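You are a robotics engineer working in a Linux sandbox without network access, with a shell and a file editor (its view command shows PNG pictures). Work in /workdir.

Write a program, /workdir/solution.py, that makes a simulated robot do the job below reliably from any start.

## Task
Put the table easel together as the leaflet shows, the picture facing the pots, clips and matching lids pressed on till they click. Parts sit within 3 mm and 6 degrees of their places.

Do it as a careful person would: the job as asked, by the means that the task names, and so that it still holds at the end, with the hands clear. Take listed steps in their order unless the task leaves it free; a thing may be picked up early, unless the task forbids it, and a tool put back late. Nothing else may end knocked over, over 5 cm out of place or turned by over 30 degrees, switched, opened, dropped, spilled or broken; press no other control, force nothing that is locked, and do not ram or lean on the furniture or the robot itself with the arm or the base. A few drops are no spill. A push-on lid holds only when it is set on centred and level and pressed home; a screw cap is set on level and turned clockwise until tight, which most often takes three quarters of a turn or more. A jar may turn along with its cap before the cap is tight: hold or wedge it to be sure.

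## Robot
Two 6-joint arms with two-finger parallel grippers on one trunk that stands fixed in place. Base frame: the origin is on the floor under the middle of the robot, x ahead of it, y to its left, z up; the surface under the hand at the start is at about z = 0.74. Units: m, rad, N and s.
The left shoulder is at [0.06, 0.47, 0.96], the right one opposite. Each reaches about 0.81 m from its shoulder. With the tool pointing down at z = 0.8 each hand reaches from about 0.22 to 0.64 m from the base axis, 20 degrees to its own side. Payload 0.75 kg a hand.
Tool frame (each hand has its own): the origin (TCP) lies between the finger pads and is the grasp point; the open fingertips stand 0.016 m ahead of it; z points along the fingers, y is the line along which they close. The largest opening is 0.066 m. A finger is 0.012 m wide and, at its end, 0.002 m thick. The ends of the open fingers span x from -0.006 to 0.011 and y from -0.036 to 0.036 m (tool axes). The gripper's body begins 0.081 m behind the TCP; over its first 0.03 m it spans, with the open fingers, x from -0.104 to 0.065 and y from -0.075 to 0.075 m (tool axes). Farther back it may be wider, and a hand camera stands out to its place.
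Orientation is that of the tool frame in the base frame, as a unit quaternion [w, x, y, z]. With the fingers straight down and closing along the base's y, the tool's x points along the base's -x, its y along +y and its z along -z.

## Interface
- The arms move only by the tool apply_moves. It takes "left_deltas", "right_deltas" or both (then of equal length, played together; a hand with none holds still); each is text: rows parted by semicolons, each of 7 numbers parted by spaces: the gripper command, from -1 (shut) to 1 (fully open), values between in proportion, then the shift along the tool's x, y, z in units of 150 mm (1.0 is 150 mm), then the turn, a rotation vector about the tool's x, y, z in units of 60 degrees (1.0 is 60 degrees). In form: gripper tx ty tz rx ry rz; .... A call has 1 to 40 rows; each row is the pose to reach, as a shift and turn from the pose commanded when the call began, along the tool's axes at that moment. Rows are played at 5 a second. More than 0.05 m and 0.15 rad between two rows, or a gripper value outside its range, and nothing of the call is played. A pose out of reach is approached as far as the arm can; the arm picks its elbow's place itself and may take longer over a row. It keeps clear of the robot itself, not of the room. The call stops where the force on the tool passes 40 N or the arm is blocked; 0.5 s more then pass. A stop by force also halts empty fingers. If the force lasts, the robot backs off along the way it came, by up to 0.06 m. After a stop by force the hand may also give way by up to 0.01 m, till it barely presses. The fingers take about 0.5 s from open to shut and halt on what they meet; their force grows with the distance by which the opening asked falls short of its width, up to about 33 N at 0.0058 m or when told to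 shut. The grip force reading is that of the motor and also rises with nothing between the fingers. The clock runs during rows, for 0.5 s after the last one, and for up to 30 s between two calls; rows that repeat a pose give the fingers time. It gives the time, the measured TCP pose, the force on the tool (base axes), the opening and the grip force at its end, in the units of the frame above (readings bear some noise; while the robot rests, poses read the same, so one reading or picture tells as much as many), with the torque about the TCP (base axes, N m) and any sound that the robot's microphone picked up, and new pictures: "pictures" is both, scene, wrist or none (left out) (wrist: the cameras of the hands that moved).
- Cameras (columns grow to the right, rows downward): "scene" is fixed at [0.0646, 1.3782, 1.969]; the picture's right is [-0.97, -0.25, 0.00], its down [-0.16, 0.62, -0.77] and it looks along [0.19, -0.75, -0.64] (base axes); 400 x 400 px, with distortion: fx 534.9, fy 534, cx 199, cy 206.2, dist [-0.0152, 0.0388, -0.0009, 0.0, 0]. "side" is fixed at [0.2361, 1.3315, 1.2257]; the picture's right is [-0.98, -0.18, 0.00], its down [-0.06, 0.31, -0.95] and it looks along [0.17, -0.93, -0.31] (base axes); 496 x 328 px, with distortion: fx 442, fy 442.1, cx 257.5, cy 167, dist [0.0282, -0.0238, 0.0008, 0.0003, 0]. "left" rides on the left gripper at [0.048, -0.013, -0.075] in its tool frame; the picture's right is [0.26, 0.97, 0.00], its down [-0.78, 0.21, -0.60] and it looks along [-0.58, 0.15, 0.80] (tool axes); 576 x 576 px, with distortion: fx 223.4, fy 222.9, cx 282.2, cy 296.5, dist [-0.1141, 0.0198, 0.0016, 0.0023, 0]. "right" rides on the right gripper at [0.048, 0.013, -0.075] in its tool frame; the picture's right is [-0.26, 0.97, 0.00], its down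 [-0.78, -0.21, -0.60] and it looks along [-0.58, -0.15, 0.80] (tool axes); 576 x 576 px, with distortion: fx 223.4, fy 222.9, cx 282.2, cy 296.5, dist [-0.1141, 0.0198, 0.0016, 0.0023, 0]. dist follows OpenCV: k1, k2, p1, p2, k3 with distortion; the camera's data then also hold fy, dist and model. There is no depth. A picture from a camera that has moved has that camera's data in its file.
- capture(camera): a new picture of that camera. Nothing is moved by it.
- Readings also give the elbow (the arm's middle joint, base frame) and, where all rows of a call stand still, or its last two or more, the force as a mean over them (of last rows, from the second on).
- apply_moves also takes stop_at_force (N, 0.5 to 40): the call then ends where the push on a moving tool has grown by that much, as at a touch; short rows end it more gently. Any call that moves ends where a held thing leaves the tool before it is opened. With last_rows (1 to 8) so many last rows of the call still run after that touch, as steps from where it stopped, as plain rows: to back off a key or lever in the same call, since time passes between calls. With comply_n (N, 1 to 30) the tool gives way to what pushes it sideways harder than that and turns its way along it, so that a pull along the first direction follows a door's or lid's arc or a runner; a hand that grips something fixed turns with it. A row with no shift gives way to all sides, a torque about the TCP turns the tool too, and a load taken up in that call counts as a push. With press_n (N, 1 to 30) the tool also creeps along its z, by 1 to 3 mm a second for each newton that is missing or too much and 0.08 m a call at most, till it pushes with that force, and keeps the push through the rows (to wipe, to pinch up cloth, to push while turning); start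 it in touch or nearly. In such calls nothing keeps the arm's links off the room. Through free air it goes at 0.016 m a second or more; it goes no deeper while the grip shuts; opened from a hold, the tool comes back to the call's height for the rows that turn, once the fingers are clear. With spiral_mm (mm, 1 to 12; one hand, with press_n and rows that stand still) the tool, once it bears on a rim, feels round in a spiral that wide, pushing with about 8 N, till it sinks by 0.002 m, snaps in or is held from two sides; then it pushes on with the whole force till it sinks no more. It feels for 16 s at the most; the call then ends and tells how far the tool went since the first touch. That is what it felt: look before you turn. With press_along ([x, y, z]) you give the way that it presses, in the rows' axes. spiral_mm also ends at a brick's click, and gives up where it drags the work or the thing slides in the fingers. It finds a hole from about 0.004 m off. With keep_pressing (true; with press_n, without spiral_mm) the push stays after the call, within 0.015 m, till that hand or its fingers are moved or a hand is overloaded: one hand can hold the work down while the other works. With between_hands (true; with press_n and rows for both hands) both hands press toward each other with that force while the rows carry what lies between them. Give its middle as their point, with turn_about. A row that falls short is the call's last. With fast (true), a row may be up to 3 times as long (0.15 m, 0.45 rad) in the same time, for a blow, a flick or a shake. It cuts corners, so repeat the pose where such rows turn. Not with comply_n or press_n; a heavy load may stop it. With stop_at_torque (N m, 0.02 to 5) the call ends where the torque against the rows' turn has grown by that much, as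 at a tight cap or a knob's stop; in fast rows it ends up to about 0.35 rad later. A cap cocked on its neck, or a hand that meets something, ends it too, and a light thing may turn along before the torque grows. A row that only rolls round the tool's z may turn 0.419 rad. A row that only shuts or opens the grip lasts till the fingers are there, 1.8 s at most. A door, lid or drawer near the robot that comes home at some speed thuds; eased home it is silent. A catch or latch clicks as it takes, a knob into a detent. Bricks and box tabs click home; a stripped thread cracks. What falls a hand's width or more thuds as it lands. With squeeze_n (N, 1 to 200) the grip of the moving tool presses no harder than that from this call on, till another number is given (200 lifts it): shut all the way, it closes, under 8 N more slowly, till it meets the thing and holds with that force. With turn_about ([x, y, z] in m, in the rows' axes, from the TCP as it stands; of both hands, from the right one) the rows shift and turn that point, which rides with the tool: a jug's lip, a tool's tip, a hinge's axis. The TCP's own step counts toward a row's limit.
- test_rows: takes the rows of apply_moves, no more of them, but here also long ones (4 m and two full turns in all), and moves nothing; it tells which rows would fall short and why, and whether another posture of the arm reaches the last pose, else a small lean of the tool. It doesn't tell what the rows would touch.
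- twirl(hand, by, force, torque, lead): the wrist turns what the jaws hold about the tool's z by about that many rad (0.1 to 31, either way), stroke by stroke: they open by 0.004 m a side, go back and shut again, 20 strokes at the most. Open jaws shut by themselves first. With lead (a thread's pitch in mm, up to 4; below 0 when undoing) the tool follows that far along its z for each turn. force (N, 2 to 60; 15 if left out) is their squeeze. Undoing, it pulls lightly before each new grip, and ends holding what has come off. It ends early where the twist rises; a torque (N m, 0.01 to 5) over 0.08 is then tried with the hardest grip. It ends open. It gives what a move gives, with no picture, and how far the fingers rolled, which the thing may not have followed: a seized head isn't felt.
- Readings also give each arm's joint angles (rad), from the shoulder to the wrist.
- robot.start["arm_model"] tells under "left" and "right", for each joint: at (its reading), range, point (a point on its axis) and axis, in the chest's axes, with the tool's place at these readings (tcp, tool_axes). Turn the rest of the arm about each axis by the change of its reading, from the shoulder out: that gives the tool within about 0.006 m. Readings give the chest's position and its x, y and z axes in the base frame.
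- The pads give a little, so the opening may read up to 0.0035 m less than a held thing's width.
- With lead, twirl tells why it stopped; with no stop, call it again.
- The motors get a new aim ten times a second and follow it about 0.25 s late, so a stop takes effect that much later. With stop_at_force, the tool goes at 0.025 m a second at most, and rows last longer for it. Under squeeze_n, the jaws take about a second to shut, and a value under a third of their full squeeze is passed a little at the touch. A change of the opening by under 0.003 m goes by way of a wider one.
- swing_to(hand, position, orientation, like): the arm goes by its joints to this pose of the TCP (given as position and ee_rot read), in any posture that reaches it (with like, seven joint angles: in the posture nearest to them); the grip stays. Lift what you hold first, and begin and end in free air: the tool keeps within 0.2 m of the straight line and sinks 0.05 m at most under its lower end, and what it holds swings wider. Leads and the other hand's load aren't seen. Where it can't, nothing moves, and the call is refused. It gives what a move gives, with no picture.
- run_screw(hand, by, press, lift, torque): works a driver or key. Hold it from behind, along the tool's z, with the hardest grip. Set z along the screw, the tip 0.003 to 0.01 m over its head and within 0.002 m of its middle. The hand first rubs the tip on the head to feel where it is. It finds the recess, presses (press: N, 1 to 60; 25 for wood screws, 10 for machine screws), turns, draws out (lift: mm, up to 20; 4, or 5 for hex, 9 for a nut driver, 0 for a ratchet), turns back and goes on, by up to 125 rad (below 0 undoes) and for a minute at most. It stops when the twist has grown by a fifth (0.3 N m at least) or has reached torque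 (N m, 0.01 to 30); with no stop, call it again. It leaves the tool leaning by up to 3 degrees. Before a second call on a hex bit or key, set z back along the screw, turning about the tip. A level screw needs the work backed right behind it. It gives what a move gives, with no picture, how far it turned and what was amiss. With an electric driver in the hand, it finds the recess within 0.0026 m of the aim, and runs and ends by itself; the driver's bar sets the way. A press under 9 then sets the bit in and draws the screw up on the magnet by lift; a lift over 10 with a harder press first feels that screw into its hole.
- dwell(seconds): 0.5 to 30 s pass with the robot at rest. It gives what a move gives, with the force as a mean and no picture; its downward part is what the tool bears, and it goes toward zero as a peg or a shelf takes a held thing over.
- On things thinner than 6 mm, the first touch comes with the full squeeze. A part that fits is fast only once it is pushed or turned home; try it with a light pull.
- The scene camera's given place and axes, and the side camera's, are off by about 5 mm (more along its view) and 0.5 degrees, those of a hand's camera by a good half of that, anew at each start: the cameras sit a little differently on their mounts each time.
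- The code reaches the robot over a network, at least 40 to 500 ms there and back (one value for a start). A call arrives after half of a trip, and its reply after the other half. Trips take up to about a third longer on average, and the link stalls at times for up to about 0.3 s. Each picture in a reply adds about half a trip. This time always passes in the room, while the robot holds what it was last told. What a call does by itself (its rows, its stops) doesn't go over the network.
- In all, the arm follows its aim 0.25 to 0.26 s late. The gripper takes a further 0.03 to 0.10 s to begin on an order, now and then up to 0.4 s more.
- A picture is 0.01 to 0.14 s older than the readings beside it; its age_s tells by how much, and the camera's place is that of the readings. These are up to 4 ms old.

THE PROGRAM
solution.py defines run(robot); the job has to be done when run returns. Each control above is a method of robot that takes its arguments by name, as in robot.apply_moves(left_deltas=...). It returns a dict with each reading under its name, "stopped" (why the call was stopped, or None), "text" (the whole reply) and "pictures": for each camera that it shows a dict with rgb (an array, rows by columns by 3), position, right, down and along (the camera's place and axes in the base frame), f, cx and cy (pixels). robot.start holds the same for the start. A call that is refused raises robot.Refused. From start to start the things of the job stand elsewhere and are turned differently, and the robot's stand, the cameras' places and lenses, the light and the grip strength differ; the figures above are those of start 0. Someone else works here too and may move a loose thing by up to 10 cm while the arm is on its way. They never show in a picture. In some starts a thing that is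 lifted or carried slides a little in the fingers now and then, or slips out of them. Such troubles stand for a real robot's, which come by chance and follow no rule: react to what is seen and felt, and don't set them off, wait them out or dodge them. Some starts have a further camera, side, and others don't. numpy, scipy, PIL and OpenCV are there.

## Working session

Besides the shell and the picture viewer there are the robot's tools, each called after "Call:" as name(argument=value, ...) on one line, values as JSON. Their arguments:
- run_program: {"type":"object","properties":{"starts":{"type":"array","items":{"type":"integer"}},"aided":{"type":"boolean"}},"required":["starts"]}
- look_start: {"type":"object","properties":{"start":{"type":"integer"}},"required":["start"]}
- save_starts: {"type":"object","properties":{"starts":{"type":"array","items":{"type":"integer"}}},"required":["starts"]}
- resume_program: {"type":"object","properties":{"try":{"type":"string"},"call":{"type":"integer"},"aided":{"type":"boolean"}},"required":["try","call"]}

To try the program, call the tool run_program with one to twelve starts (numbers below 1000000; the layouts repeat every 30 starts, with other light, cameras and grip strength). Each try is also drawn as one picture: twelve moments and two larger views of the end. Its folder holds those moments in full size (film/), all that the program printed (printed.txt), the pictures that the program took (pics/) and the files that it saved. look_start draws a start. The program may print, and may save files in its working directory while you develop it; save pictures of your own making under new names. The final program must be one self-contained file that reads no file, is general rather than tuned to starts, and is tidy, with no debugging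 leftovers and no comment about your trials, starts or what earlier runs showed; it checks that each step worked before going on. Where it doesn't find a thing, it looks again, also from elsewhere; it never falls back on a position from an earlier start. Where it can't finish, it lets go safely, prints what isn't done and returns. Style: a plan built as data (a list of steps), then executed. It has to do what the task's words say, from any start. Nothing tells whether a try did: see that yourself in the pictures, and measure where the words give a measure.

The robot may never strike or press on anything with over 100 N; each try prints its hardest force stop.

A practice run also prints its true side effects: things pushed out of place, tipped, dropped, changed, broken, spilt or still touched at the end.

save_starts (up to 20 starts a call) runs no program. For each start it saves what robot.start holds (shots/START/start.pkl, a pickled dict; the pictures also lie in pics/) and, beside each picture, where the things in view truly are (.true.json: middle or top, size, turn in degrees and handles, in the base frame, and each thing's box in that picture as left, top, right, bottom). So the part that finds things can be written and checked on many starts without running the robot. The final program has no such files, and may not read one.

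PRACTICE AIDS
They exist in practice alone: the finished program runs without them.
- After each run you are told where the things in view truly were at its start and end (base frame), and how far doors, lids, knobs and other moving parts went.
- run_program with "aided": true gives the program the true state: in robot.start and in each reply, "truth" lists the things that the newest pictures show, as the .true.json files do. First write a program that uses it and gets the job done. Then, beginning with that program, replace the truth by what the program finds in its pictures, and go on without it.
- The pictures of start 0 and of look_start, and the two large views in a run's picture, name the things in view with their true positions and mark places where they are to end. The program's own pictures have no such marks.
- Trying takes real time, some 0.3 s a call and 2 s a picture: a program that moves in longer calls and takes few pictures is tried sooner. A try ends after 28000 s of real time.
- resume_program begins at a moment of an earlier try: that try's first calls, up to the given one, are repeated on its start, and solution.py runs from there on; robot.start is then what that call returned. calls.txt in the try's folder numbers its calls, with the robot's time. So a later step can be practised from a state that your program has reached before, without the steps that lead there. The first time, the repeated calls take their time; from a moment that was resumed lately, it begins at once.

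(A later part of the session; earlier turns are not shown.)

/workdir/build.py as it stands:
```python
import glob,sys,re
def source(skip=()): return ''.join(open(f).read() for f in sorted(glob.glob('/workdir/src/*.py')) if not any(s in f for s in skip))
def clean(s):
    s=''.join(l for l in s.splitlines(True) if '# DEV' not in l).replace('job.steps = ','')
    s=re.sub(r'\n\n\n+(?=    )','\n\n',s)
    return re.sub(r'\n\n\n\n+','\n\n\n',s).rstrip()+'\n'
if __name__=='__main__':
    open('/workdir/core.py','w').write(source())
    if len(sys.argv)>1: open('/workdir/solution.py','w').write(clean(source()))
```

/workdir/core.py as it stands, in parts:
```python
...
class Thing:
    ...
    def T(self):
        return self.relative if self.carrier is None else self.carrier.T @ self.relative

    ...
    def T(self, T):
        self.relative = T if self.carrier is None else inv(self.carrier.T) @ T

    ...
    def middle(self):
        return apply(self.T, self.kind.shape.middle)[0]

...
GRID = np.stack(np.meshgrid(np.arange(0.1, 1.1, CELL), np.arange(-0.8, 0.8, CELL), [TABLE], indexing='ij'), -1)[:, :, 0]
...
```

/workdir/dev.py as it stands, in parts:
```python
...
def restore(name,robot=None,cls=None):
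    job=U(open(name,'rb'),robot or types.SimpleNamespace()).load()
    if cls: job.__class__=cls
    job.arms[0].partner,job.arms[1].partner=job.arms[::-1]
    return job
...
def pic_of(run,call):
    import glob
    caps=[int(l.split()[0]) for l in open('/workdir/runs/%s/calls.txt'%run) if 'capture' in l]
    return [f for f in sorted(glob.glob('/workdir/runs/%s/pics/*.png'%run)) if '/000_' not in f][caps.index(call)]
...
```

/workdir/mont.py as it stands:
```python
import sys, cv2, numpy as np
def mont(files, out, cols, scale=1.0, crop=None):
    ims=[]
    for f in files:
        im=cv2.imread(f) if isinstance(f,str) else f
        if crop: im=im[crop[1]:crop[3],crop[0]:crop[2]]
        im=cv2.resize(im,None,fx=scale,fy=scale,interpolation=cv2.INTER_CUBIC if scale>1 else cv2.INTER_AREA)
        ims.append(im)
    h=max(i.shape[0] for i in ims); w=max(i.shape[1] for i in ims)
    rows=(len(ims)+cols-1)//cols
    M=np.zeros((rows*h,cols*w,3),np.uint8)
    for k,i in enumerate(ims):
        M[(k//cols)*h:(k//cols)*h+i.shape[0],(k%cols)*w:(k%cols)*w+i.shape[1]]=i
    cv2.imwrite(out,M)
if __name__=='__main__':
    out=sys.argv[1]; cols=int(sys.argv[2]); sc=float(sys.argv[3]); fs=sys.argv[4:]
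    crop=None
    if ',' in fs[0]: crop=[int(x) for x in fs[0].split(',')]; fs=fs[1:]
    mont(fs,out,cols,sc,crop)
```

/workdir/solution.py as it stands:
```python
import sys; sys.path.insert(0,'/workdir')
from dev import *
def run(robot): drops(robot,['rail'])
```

```bash
cd /workdir && ls runs/056_start2 | head -50; grep -v '^    ' runs/056_start2/log.txt | tail -80 | cut -c1-220
```

```text
calls.txt
ck_034_survey.pkl
ck_086_hover.pkl
ck_100_left_side.pkl
ck_111_hover.pkl
ck_125_right_side.pkl
ck_136_trouble.pkl
ck_166_hover.pkl
ck_180_top_rail.pkl
ck_204_hover.pkl
ck_218_lower_rail.pkl
ck_230_hover.pkl
ck_244_picture.pkl
ck_255_hover.pkl
ck_269_left_clip.pkl
ck_312_hover.pkl
ck_328_right_clip.pkl
ck_337_trouble.pkl
ck_392_hover.pkl
ck_406_yellow_pot.pkl
ck_418_hover.pkl
ck_432_red_pot.pkl
ck_443_hover.pkl
ck_457_brown_pot.pkl
ck_469_hover.pkl
ck_481_yellow_lid.pkl
ck_492_hover.pkl
ck_504_red_lid.pkl
ck_504_trouble.pkl
ck_546_trouble.pkl
ck_588_trouble.pkl
ck_630_trouble.pkl
ck_673_trouble.pkl
ck_714_trouble.pkl
ck_757_trouble.pkl
ck_799_trouble.pkl
ck_842_trouble.pkl
cmp_075.pkl
cmp_088.pkl
cmp_094.pkl
cmp_100.pkl
cmp_113.pkl
cmp_119.pkl
cmp_125.pkl
cmp_168.pkl
cmp_174.pkl
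cmp_180.pkl
cmp_206.pkl
cmp_212.pkl
cmp_218.pkl
left clip
  leg clip [0.37 0.15 0.74] left [ 0.  0. 20.] lean 40 variant 1 [ 0.45 -0.02  0.91] True None
  #246 confirm clip True [  0.5   0.5  -1.3 | -0.1   0.3  -0.1]
  #248 confirm clip True [ -0.2  -0.1  -0.1 |  0.2  -0.4   0.3]
  width 0.0168
   #264 apply_moves stopped: None ['heard: snap']
right clip
  leg clip [0.34 0.28 0.74] left [ 0.  0. 20.] lean 0 variant 0 [0.36 0.19 0.74] False None
  #272 confirm clip True [ -0.6   0.1  -0.0 | -0.0   0.2  -0.1]
  #274 confirm clip True [  0.3  -0.0  -0.2 |  0.1  -0.6   0.3]
  width 0.0168
  #285 confirm clip True [  0.4  -0.2  -0.3 | -0.8  -0.6  -0.4]
  leg clip [0.36 0.18 0.74] left [ 0.  0. 20.] lean 0 variant 0 [0.33 0.1  0.74] False None
  #287 confirm clip True [  0.0   0.1  -0.1 |  0.0   0.3  -0.0]
  #289 confirm clip True [  0.2   0.3  -0.2 |  0.2   0.5   0.3]
  width 0.0168
  #300 confirm clip True [  0.1   0.3  -0.1 | -0.3   0.6  -0.2]
  leg clip [0.33 0.1  0.74] right [ 0.  0. 20.] lean 30 variant 1 [ 0.47 -0.14  0.91] True None
  #303 confirm clip True [  0.7   0.4   0.1 |  0.6  -0.5   0.3]
  #305 confirm clip True [  0.1   0.2  -0.1 | -0.1   0.0   0.0]
  width 0.0168
   #322 apply_moves stopped: None ['heard: snap']
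yellow pot
  leg yellow pot [ 0.47 -0.4   0.74] right [ 0.  0. 25.] lean 10 variant 12 [ 0.35 -0.02  0.75] True None
  #330 confirm yellow pot True [ -0.4   0.5  -1.6 | -0.3   1.8   0.0]
  #332 confirm yellow pot True [  0.3   0.0  -0.1 |  0.3  -0.2   0.0]
  width 0.0386
   #337 apply_moves stopped: stopped in row 8 (right hand): the held thing left the tool; the commanded pose is now the measured one ['heard: thud, thud']
the right arm was held up: stopped in row 8 (right hand): the held thing left the tool; the commanded pose is now the measured one
the yellow pot has slipped out
yellow pot
  leg yellow pot [ 0.42 -0.35  0.76] right [ 0.  0. 32.] lean 48 variant 6 [ 0.35 -0.02  0.75] True None
  #383 confirm yellow pot True [ -0.5   0.0   0.2 |  2.2  -0.7   0.1]
  #385 confirm yellow pot True [  0.0   0.2   0.0 | -0.3   0.1  -0.1]
  width 0.0386
red pot
  leg red pot [ 0.46 -0.26  0.74] right [ 0.  0. 25.] lean 15 variant 13 [ 0.36 -0.1   0.75] True None
  #409 confirm red pot True [  0.3  -0.1  -0.1 |  0.9   1.6   0.1]
  #411 confirm red pot True [ -0.1   0.0   0.0 | -0.4   0.3  -0.0]
  width 0.0385
brown pot
  leg brown pot [ 0.72 -0.29  0.74] right [ 0.  0. 25.] lean 35 variant 13 [ 0.37 -0.17  0.75] True None
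  #434 confirm brown pot True [ -0.1   0.6  -1.4 | -0.3   1.8   0.1]
  #436 confirm brown pot True [ -0.2   0.1   0.0 | -0.1   0.2  -0.0]
  width 0.0382
yellow lid
  leg yellow lid [ 0.55 -0.54  0.74] right [0. 0. 8.] lean 5 variant 10 [ 0.35 -0.02  0.78] True None
  #460 confirm yellow lid True [ -0.2  -0.2   0.3 |  0.2   0.6  -0.0]
  #462 confirm yellow lid True [ -0.1   0.1  -0.1 | -0.0   0.1   0.0]
  width 0.0426
   #475 apply_moves stopped: None ['heard: snap']
red lid
  leg red lid [ 0.4  -0.45  0.74] right [0. 0. 8.] lean 0 variant 23 [ 0.36 -0.1   0.78] True None
  #483 confirm red lid True [ -0.2   0.7   0.4 | -0.4   0.4  -0.0]
  #485 confirm red lid True [  0.1  -0.2  -0.2 | -0.1   0.1  -0.0]
  width 0.043
   #498 apply_moves stopped: None ['heard: snap']
brown lid
the brown lid is nowhere to be seen
brown lid
the brown lid is nowhere to be seen
brown lid
the brown lid is nowhere to be seen
  #595 confirm slotted block True [  0.8  -0.7   0.4 |  0.4  -0.5  -0.1]
brown lid
the brown lid is nowhere to be seen
  #638 confirm leaflet True [ -0.1   0.6  -0.1 | -0.3  -0.1  -0.2]
brown lid
the brown lid is nowhere to be seen
brown lid
the brown lid is nowhere to be seen
brown lid
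the brown lid is nowhere to be seen
  resync [-0.00112809  0.00075741 -0.03674341 -0.00033247  0.01986658 -0.00268225]
brown lid
the brown lid is nowhere to be seen
brown lid
the brown lid is nowhere to be seen
  #850 confirm leaflet True [  1.7  -2.7  -2.3 | -1.1   0.4  -1.5]
END not done: ['brown lid'] cpu 340
```

```bash
cd /workdir && cat dev.py mk.sh near.py; cat runs/056_start2/calls.txt | sed -n 325,420p | cut -c1-200
```

```text
"""development helpers: saving / restoring the program's state"""
import pickle,types,core,numpy as np
from core import *
KINDS={k.name:k for k in [BASE,SIDE,RAIL,PICTURE,CLIP,BLOCK,REST,LEAFLET,*POTS.values(),*LIDS.values()]}
class P(pickle.Pickler):
    def __init__(s,f,robot): super().__init__(f); s.robot=robot
    def persistent_id(s,o):
        if isinstance(o,Kind): return 'k'+o.name
        if o is s.robot: return 'robot'
class U(pickle.Unpickler):
    def __init__(s,f,robot): super().__init__(f); s.robot=robot
    def persistent_load(s,i): return s.robot if i=='robot' else KINDS[i[1:]]
def save(job,name):
    with open(name,'wb') as f: P(f,job.robot).dump(job)
def restore(name,robot=None,cls=None):
    job=U(open(name,'rb'),robot or types.SimpleNamespace()).load()
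    if cls: job.__class__=cls
    job.arms[0].partner,job.arms[1].partner=job.arms[::-1]
    return job
def view_of(job,png,width=.0659,other_q=None):
    import json
    P=json.load(open(png[:-4]+'.json')); P['rgb']=cv2.imread(png)[...,::-1].copy(); arm=job.arms['left' in png.split('/')[-1]]; o=job.arms[arm is job.arms[0]]
    v=View(P); v.arm=arm; v.q=arm.joints(arm.given_camera(P)@inv(arm.given_mount)); v.hands=[(arm,v.q,width),(o,o.q if other_q is None else other_q,o.width)]
    return arm.place(v)
def views_of(job,d):
    import glob
    return [view_of(job,f) for f in sorted(glob.glob(d+'/pics/*.png')) if '/000_' not in f]

class Log:
    """robot proxy: counts calls, keeps replies"""
    def __init__(s,robot,n=0): s.robot,s.n,s.start,s.Refused,s.rows=robot,n,robot.start,robot.Refused,[]
    def __getattr__(s,name):
        f=getattr(s.robot,name)
        def g(**k):
            r=f(**k); s.n+=1; s.last=r
            if name!='capture' and (r.get('stopped') or 'heard' in r['text'] or 'sound' in r['text']): print('   #%d'%s.n,name,'stopped:',r.get('stopped'),[l for l in r['text'].split('\n') if 'sound' in l or 'heard' in l])
            return r
        return g
def fmt(t): return '[%5.1f %5.1f %5.1f |%5.1f %5.1f %5.1f]'%(*(t[:3]/MM),*(t[3:]/DEG))
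def overlay(job,views,name,things=None,w=576):
    from off import draw
    ims=[]
    for v in views:
        im=np.ascontiguousarray(255*(v.rgb[...,::-1]/255.)**.8).astype(np.uint8); k=w/576; im=cv2.resize(im,None,fx=k,fy=k,interpolation=cv2.INTER_CUBIC)
        for t in things or job.things:
            for u in v.outline(t.kind.shape,t.T,job.blockers(t),4)[1]: cv2.circle(im,tuple(np.round(((u+.5)*k-.5)*4).astype(int)),3,(255,0,255),-1,cv2.LINE_AA,2)
        ims.append(im)
    cv2.imwrite(name,np.hstack(ims))
class Dev(Job):
    verbose=True
    def ck(s,label): save(s,'ck_%03d_%s.pkl'%(s.robot.n,label.replace(' ','_')))
    def compare(s,views,bearers=(),*a,**k):
        ts=[s.base,*bearers,*[a.load for a in s.arms if a.load]]; b={t:t.relative.copy() for t in ts}; tr={v.arm:v.arm.T for v in views}
        if s.verbose: save_views(s,views,'cmp_%03d.pkl'%s.robot.n)
        q=super().compare(views,bearers,*a,**k)
        if s.verbose: overlay(s,views,'o_%03d.jpg'%s.robot.n)
        if s.verbose>1:
            print('  #%d compare'%s.robot.n,*['%s%s'%(a.name[0],fmt(twist_to(T,a.T))) for a,T in tr.items()])
            for t in ts: print('      %-10s q %.2f'%(t.kind.name,q[t]),fmt(twist_to(b[t],t.relative)))
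        return q
    def confirm(s,thing,views,sd):
        T=thing.T; r=super().confirm(thing,views,sd)
        if s.verbose and len(views)==1:
            print('  #%d confirm'%s.robot.n,thing.kind.name,r,fmt(twist_to(T,thing.T))); overlay(s,views,'o_%03d.jpg'%s.robot.n)
        return r
def save_views(job,views,name):
    job._views=[(copy.copy(v),cv2.imencode('.png',v.rgb)[1]) for v in views]
    for v,_ in job._views: v.rgb=v.free=None
    save(job,name); del job._views
def load_views(name):
    job=restore(name,cls=Job); V=[]
    for v,png in job._views:
        v.rgb=cv2.imdecode(png,1); v.free=np.ones(v.rgb.shape[:2],np.uint8); V.append(v.arm.place(v))
    return job,V
def resume(path,robot,cls=None):
    import glob,os
    f=glob.glob('/workdir/runs/'+path+'*')[0]; job=restore(f,Log(robot,int(os.path.basename(f).split('_')[1])),cls or Dev)
    for a in job.arms:
        if not hasattr(a,'drift'): a.drift=np.zeros(6)
        a.clicks=0
    return job
def zoom(job,views,things,name='/workdir/v/a.png',w=560,pad=14,show=None):
    ims=[]
    for v in views:
        P=np.vstack([v.outline(t.kind.shape,t.T,job.blockers(t),3)[1] for t in things]+[np.zeros((0,2))])
        if not len(P): continue
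        lo=np.maximum(P.min(0)-pad,0).astype(int); s=int((P.max(0)+pad-lo).max()); k=w/s
        im=cv2.resize(np.ascontiguousarray(255*(v.rgb[lo[1]:lo[1]+s,lo[0]:lo[0]+s,::-1]/255.)**.7).astype(np.uint8),None,fx=k,fy=k,interpolation=cv2.INTER_CUBIC)
        for t in show or job.things:
            for u in v.outline(t.kind.shape,t.T,job.blockers(t),4)[1]: cv2.circle(im,tuple(np.round(((u-lo+.5)*k-.5)*4).astype(int)),4,(255,0,255),-1,cv2.LINE_AA,2)
        ims.append(im)
    from mont import mont
    mont(ims,name,min(len(ims),3))

def fresh_steps(job):
    old=job.steps; job.steps=leaflet_steps(job.wells)
    for a,b in zip(old,job.steps): b.part,b.done=a.part,a.done
    return job.steps

def main(robot,path=None,only=()):
    import traceback,time,contextlib,re
    with open('log.txt','w',buffering=1) as f, contextlib.redirect_stdout(f):
        job=resume(path,robot) if path else Dev(Log(robot))
        try:
            if not path:
                job.survey(); job.steps=leaflet_steps(job.wells); job.ck('survey')
            else: fresh_steps(job)
            if path:
                all(job.attempt(job.do,s,job.steps) for s in job.steps if not s.done and (not only or any(o in s.name for o in only))) and not only and job.attempt(job.look_over,job.steps,job.steps)
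            else: job.work(job.steps)
            job.let_go()
            print('END not done:',[s.name for s in job.steps if not s.done],'cpu %.0f'%time.process_time())
        except Exception:
            print('\n'.join('END '+l for l in traceback.format_exc().split('\n')[-5:])); job.ck('crash')
    last=None
    for l in open('log.txt'):
        if re.match('the |no |not |END|.*Refused|.*stopped: [^N]',l) and l!=last: print(l.rstrip()[:150]); last=l
def pic_of(run,call):
    import glob
    caps=[int(l.split()[0]) for l in open('/workdir/runs/%s/calls.txt'%run) if 'capture' in l]
    return [f for f in sorted(glob.glob('/workdir/runs/%s/pics/*.png'%run)) if '/000_' not in f][caps.index(call)]
def auto(robot,paths,only=()):
    import glob
    def gap(p):
        j=restore(glob.glob('/workdir/runs/'+p+'*')[0],cls=Job)
        return sum(norm(a.tool(a.q)[:3,3]-robot.start[a.name+'_position']) for a in j.arms)
    main(robot,min(paths,key=gap),only)

class Dropper(Dev):
    """lets go of the first thing of some kinds in mid-carry"""
    todo=()
    def travel(s,arm,goal,nodes=None,short=0):
        hit=[w for w in s.todo if arm.load and short and w in arm.load.kind.name]
        if not hit: return super().travel(arm,goal,nodes,short)
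        s.todo=[w for w in s.todo if w not in hit]
        arm.trim,arm.drift=np.eye(4),np.zeros(6); arm.settle()
        nodes=s.route(arm,goal) if nodes is None else nodes
        path=np.vstack([np.vstack([arm.between(a,b),b]) for a,b in zip(nodes,nodes[1:])])[:-1]
        rng=np.random.default_rng(int(abs(arm.q.sum())*1e6))
        arm.follow(path[:1+int(len(path)*rng.uniform(.05,.6))])
        print('no DROP',arm.load.kind.name,arm.load.middle.round(2))
        arm.fingers(arm.width+.012); arm.fingers(0)
        raise Trouble('the %s arm was held up'%arm.name)
def drops(robot,todo):
    global Dev
    Dropper.todo=todo; Dev=Dropper; main(robot)
#!/bin/bash
# mk.sh run_start/ck_NNN [only...]
p=$1; shift; o=""; for x in "$@"; do o="$o'$x',"; done
printf "import sys; sys.path.insert(0,'/workdir')\nfrom dev import *\ndef run(robot): main(robot,'$p',($o))\n" > /workdir/solution.py
import glob,sys,re
names=['left side','right side','top rail','lower rail','picture','left clip','right clip']
for d in sorted(sum([glob.glob('runs/%s*'%a) for a in sys.argv[1:]],[])):
    cur='base'; R={}; order=[]; ex=[]
    for l in open(d+'/log.txt'):
        s=l.strip()
        if s in names or re.fullmatch(r'\w+ (pot|lid)',s): cur=s
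        r=R.setdefault(cur,dict(i=0,p=0,legs=0,v=0))
        if s.startswith('in '): r['i']+=1
        if s.startswith('leg '): r['legs']+=1
        if s.startswith('left ['): r['v']+=1
        m=re.match(r'push(\d+)',s)
        if m: r['p']=max(r['p'],int(m.group(1)))
        if 'thud' in s or 'resync' in s or re.search('stopped: [^N]',s) or re.match('the |no ',l): ex.append(cur+': '+s[:70])
    print(d[5:],'; '.join('%s%s%s%s%s'%(k,' in%d'%r['i']*(r['i']>1),' p%d'%r['p']*(r['p']>15),' legs%d'%r['legs']*(r['legs']>2),' v%d'%r['v']*(r['v']>1)) for k,r in R.items() if r['i']>1 or r['p']>15 or r['legs']>2 or r['v']>1))
    for e in ex[:4]: print('       ',e)
325 569.3 s apply_moves
326 570.7 s apply_moves
327 570.8 s capture
328 570.9 s capture
329 577.5 s apply_moves
330 577.5 s capture
331 578.9 s apply_moves
332 579.0 s capture
333 580.3 s apply_moves
334 581.6 s apply_moves
335 582.8 s apply_moves
336 589.2 s apply_moves
337 592.5 s apply_moves
338 594.8 s apply_moves
339 596.5 s swing_to
340 600.7 s apply_moves
341 600.8 s capture
342 606.8 s apply_moves
343 606.9 s capture
344 614.1 s apply_moves
345 614.1 s capture
346 618.5 s apply_moves
347 618.5 s capture
348 622.2 s apply_moves
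349 622.2 s capture
350 625.9 s apply_moves
351 626.8 s swing_to
352 629.6 s apply_moves
353 629.7 s capture
354 633.0 s apply_moves
355 633.0 s capture
356 635.5 s apply_moves
357 635.6 s capture
358 640.8 s apply_moves
359 644.8 s apply_moves
360 644.8 s capture
361 648.4 s apply_moves
362 648.5 s capture
363 653.9 s apply_moves
364 653.9 s capture
365 657.2 s apply_moves
366 661.0 s apply_moves
367 661.1 s capture
368 664.0 s apply_moves
369 664.1 s capture
370 668.7 s apply_moves
371 672.9 s apply_moves
372 672.9 s capture
373 679.4 s apply_moves
374 679.5 s capture
375 683.8 s apply_moves
376 683.9 s capture
377 686.3 s apply_moves
378 689.2 s apply_moves
379 689.2 s capture
380 693.6 s apply_moves
381 693.7 s capture
382 700.9 s apply_moves
383 701.0 s capture
384 702.3 s apply_moves
385 702.4 s capture
386 703.7 s apply_moves
387 705.0 s apply_moves
388 706.2 s apply_moves
389 713.3 s apply_moves
390 713.4 s capture
391 714.7 s apply_moves
392 718.8 s apply_moves
393 718.9 s capture
394 719.0 s capture
395 720.3 s apply_moves
396 721.1 s apply_moves
397 721.9 s apply_moves
398 724.9 s apply_moves
399 724.9 s capture
400 725.0 s capture
401 726.4 s apply_moves
402 727.2 s apply_moves
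403 728.0 s apply_moves
404 729.4 s apply_moves
405 729.4 s capture
406 729.5 s capture
407 734.7 s apply_moves
408 738.5 s apply_moves
409 738.5 s capture
410 739.8 s apply_moves
411 739.9 s capture
412 741.3 s apply_moves
413 742.6 s apply_moves
414 743.8 s apply_moves
415 747.9 s apply_moves
416 748.0 s capture
417 749.6 s apply_moves
418 756.6 s apply_moves
419 756.7 s capture
420 756.8 s capture
```

```bash
cd /workdir && export OMP_NUM_THREADS=1 OPENBLAS_NUM_THREADS=1 && cat > t17.py <<'E'
from dev import *
for f in ['ck_328_right_clip','ck_337_trouble','ck_392_hover']:
    j=restore('runs/056_start2/%s.pkl'%f,cls=Job)
    print(f)
    for t in j.things: 
        if t.carrier is not j.base: print('  ',t.kind.name,t.middle.round(3), round(t.T[2,2],2))
    print(j.arms[0].T.round(3))
c=np.argwhere(j.table); print(GRID[c[:,0],c[:,1]].min(0),GRID[c[:,0],c[:,1]].max(0))
E
python3 t17.py; ls runs/056_start2/film
```

```text
ck_328_right_clip
   base [ 0.427 -0.088  0.75 ] 1.0
   leaflet [0.865 0.026 0.874] 1.0
   slotted block [ 0.595 -0.308  0.755] 1.0
   slotted rest [0.622 0.276 0.755] 1.0
   yellow pot [ 0.466 -0.398  0.762] 1.0
   red pot [ 0.457 -0.259  0.762] 1.0
   brown pot [ 0.715 -0.287  0.761] 1.0
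   yellow lid [ 0.549 -0.537  0.746] 1.0
   red lid [ 0.404 -0.454  0.747] 1.0
   brown lid [ 0.389 -0.346  0.746] 1.0
[[-0.009 -0.945 -0.327  0.497]
 [-0.875 -0.151  0.459 -0.172]
 [-0.483  0.29  -0.826  0.984]
 [ 0.     0.     0.     1.   ]]
ck_337_trouble
   base [ 0.427 -0.088  0.75 ] 1.0
   leaflet [0.865 0.026 0.874] 1.0
   slotted block [ 0.595 -0.308  0.755] 1.0
   slotted rest [0.622 0.276 0.755] 1.0
   yellow pot [ 0.392 -0.278  0.872] 1.0
   red pot [ 0.457 -0.259  0.762] 1.0
   brown pot [ 0.715 -0.287  0.761] 1.0
   yellow lid [ 0.549 -0.537  0.746] 1.0
   red lid [ 0.404 -0.454  0.747] 1.0
   brown lid [ 0.389 -0.346  0.746] 1.0
[[-0.934 -0.331  0.136  0.396]
 [-0.331  0.943  0.026 -0.276]
 [-0.137 -0.021 -0.99   0.886]
 [ 0.     0.     0.     1.   ]]
ck_392_hover
   base [ 0.427 -0.088  0.75 ] 1.0
   leaflet [0.865 0.026 0.874] 1.0
   slotted block [ 0.595 -0.307  0.753] 1.0
   slotted rest [0.622 0.276 0.755] 1.0
   red pot [ 0.457 -0.259  0.76 ] 1.0
   brown pot [ 0.715 -0.287  0.761] 1.0
   yellow lid [ 0.549 -0.537  0.746] 1.0
   red lid [ 0.404 -0.454  0.746] 1.0
   yellow pot [ 0.348 -0.022  0.797] 1.0
[[-0.537  0.585  0.608  0.341]
 [ 0.396  0.811 -0.431 -0.017]
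 [-0.745  0.009 -0.667  0.815]
 [ 0.     0.     0.     1.   ]]
[ 0.32 -0.69  0.74] [1.015 0.585 0.74 ]
00_0s.png
01_38s.png
02_110s.png
03_165s.png
04_285s.png
05_404s.png
06_622s.png
07_862s.png
08_1065s.png
09_1250s.png
10_1540s.png
11_1717s.png
```

```bash
cd /workdir && cat > t17.py <<'E'
from dev import *
from mont import mont
ims=[cv2.imread('runs/056_start2/film/'+f) for f in ['05_404s.png','06_622s.png']]
print(ims[0].shape)
ims+= [cv2.imread(pic_of('056_start2',c)) for c in (330,341,343,383)]
mont([cv2.resize(i,(576,int(576*i.shape[0]/i.shape[1]))) for i in ims],'v/a.png',3)
E
python3 t17.py
```

```text
(400, 640, 3)
```

View /workdir/v/a.png

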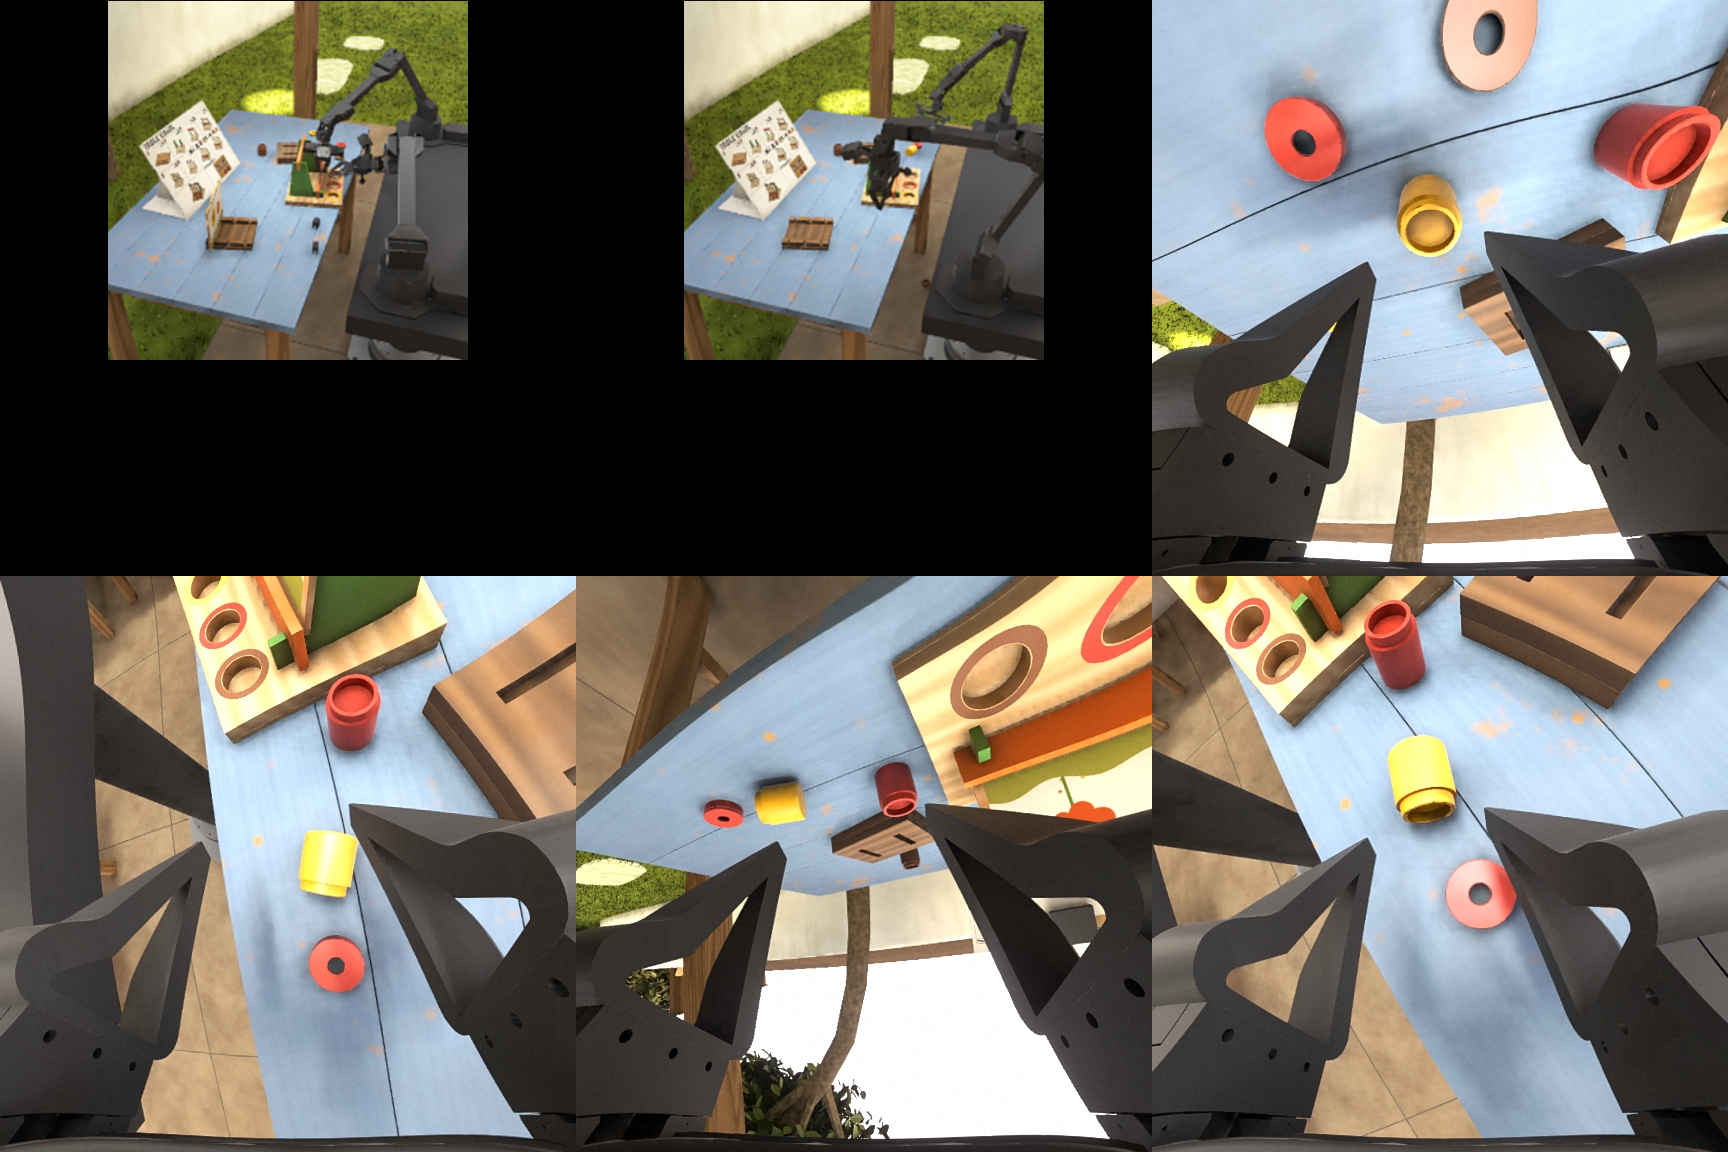

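```bash
cd /workdir && python3 build.py x && python3 -m pyflakes solution.py 2>/dev/null; grep -c '' solution.py; grep -n 'DEV\|\.ck(\|\.say(' solution.py; python3 -c "import solution" && cp solution.py sol_057.py
```

```text
2352
```

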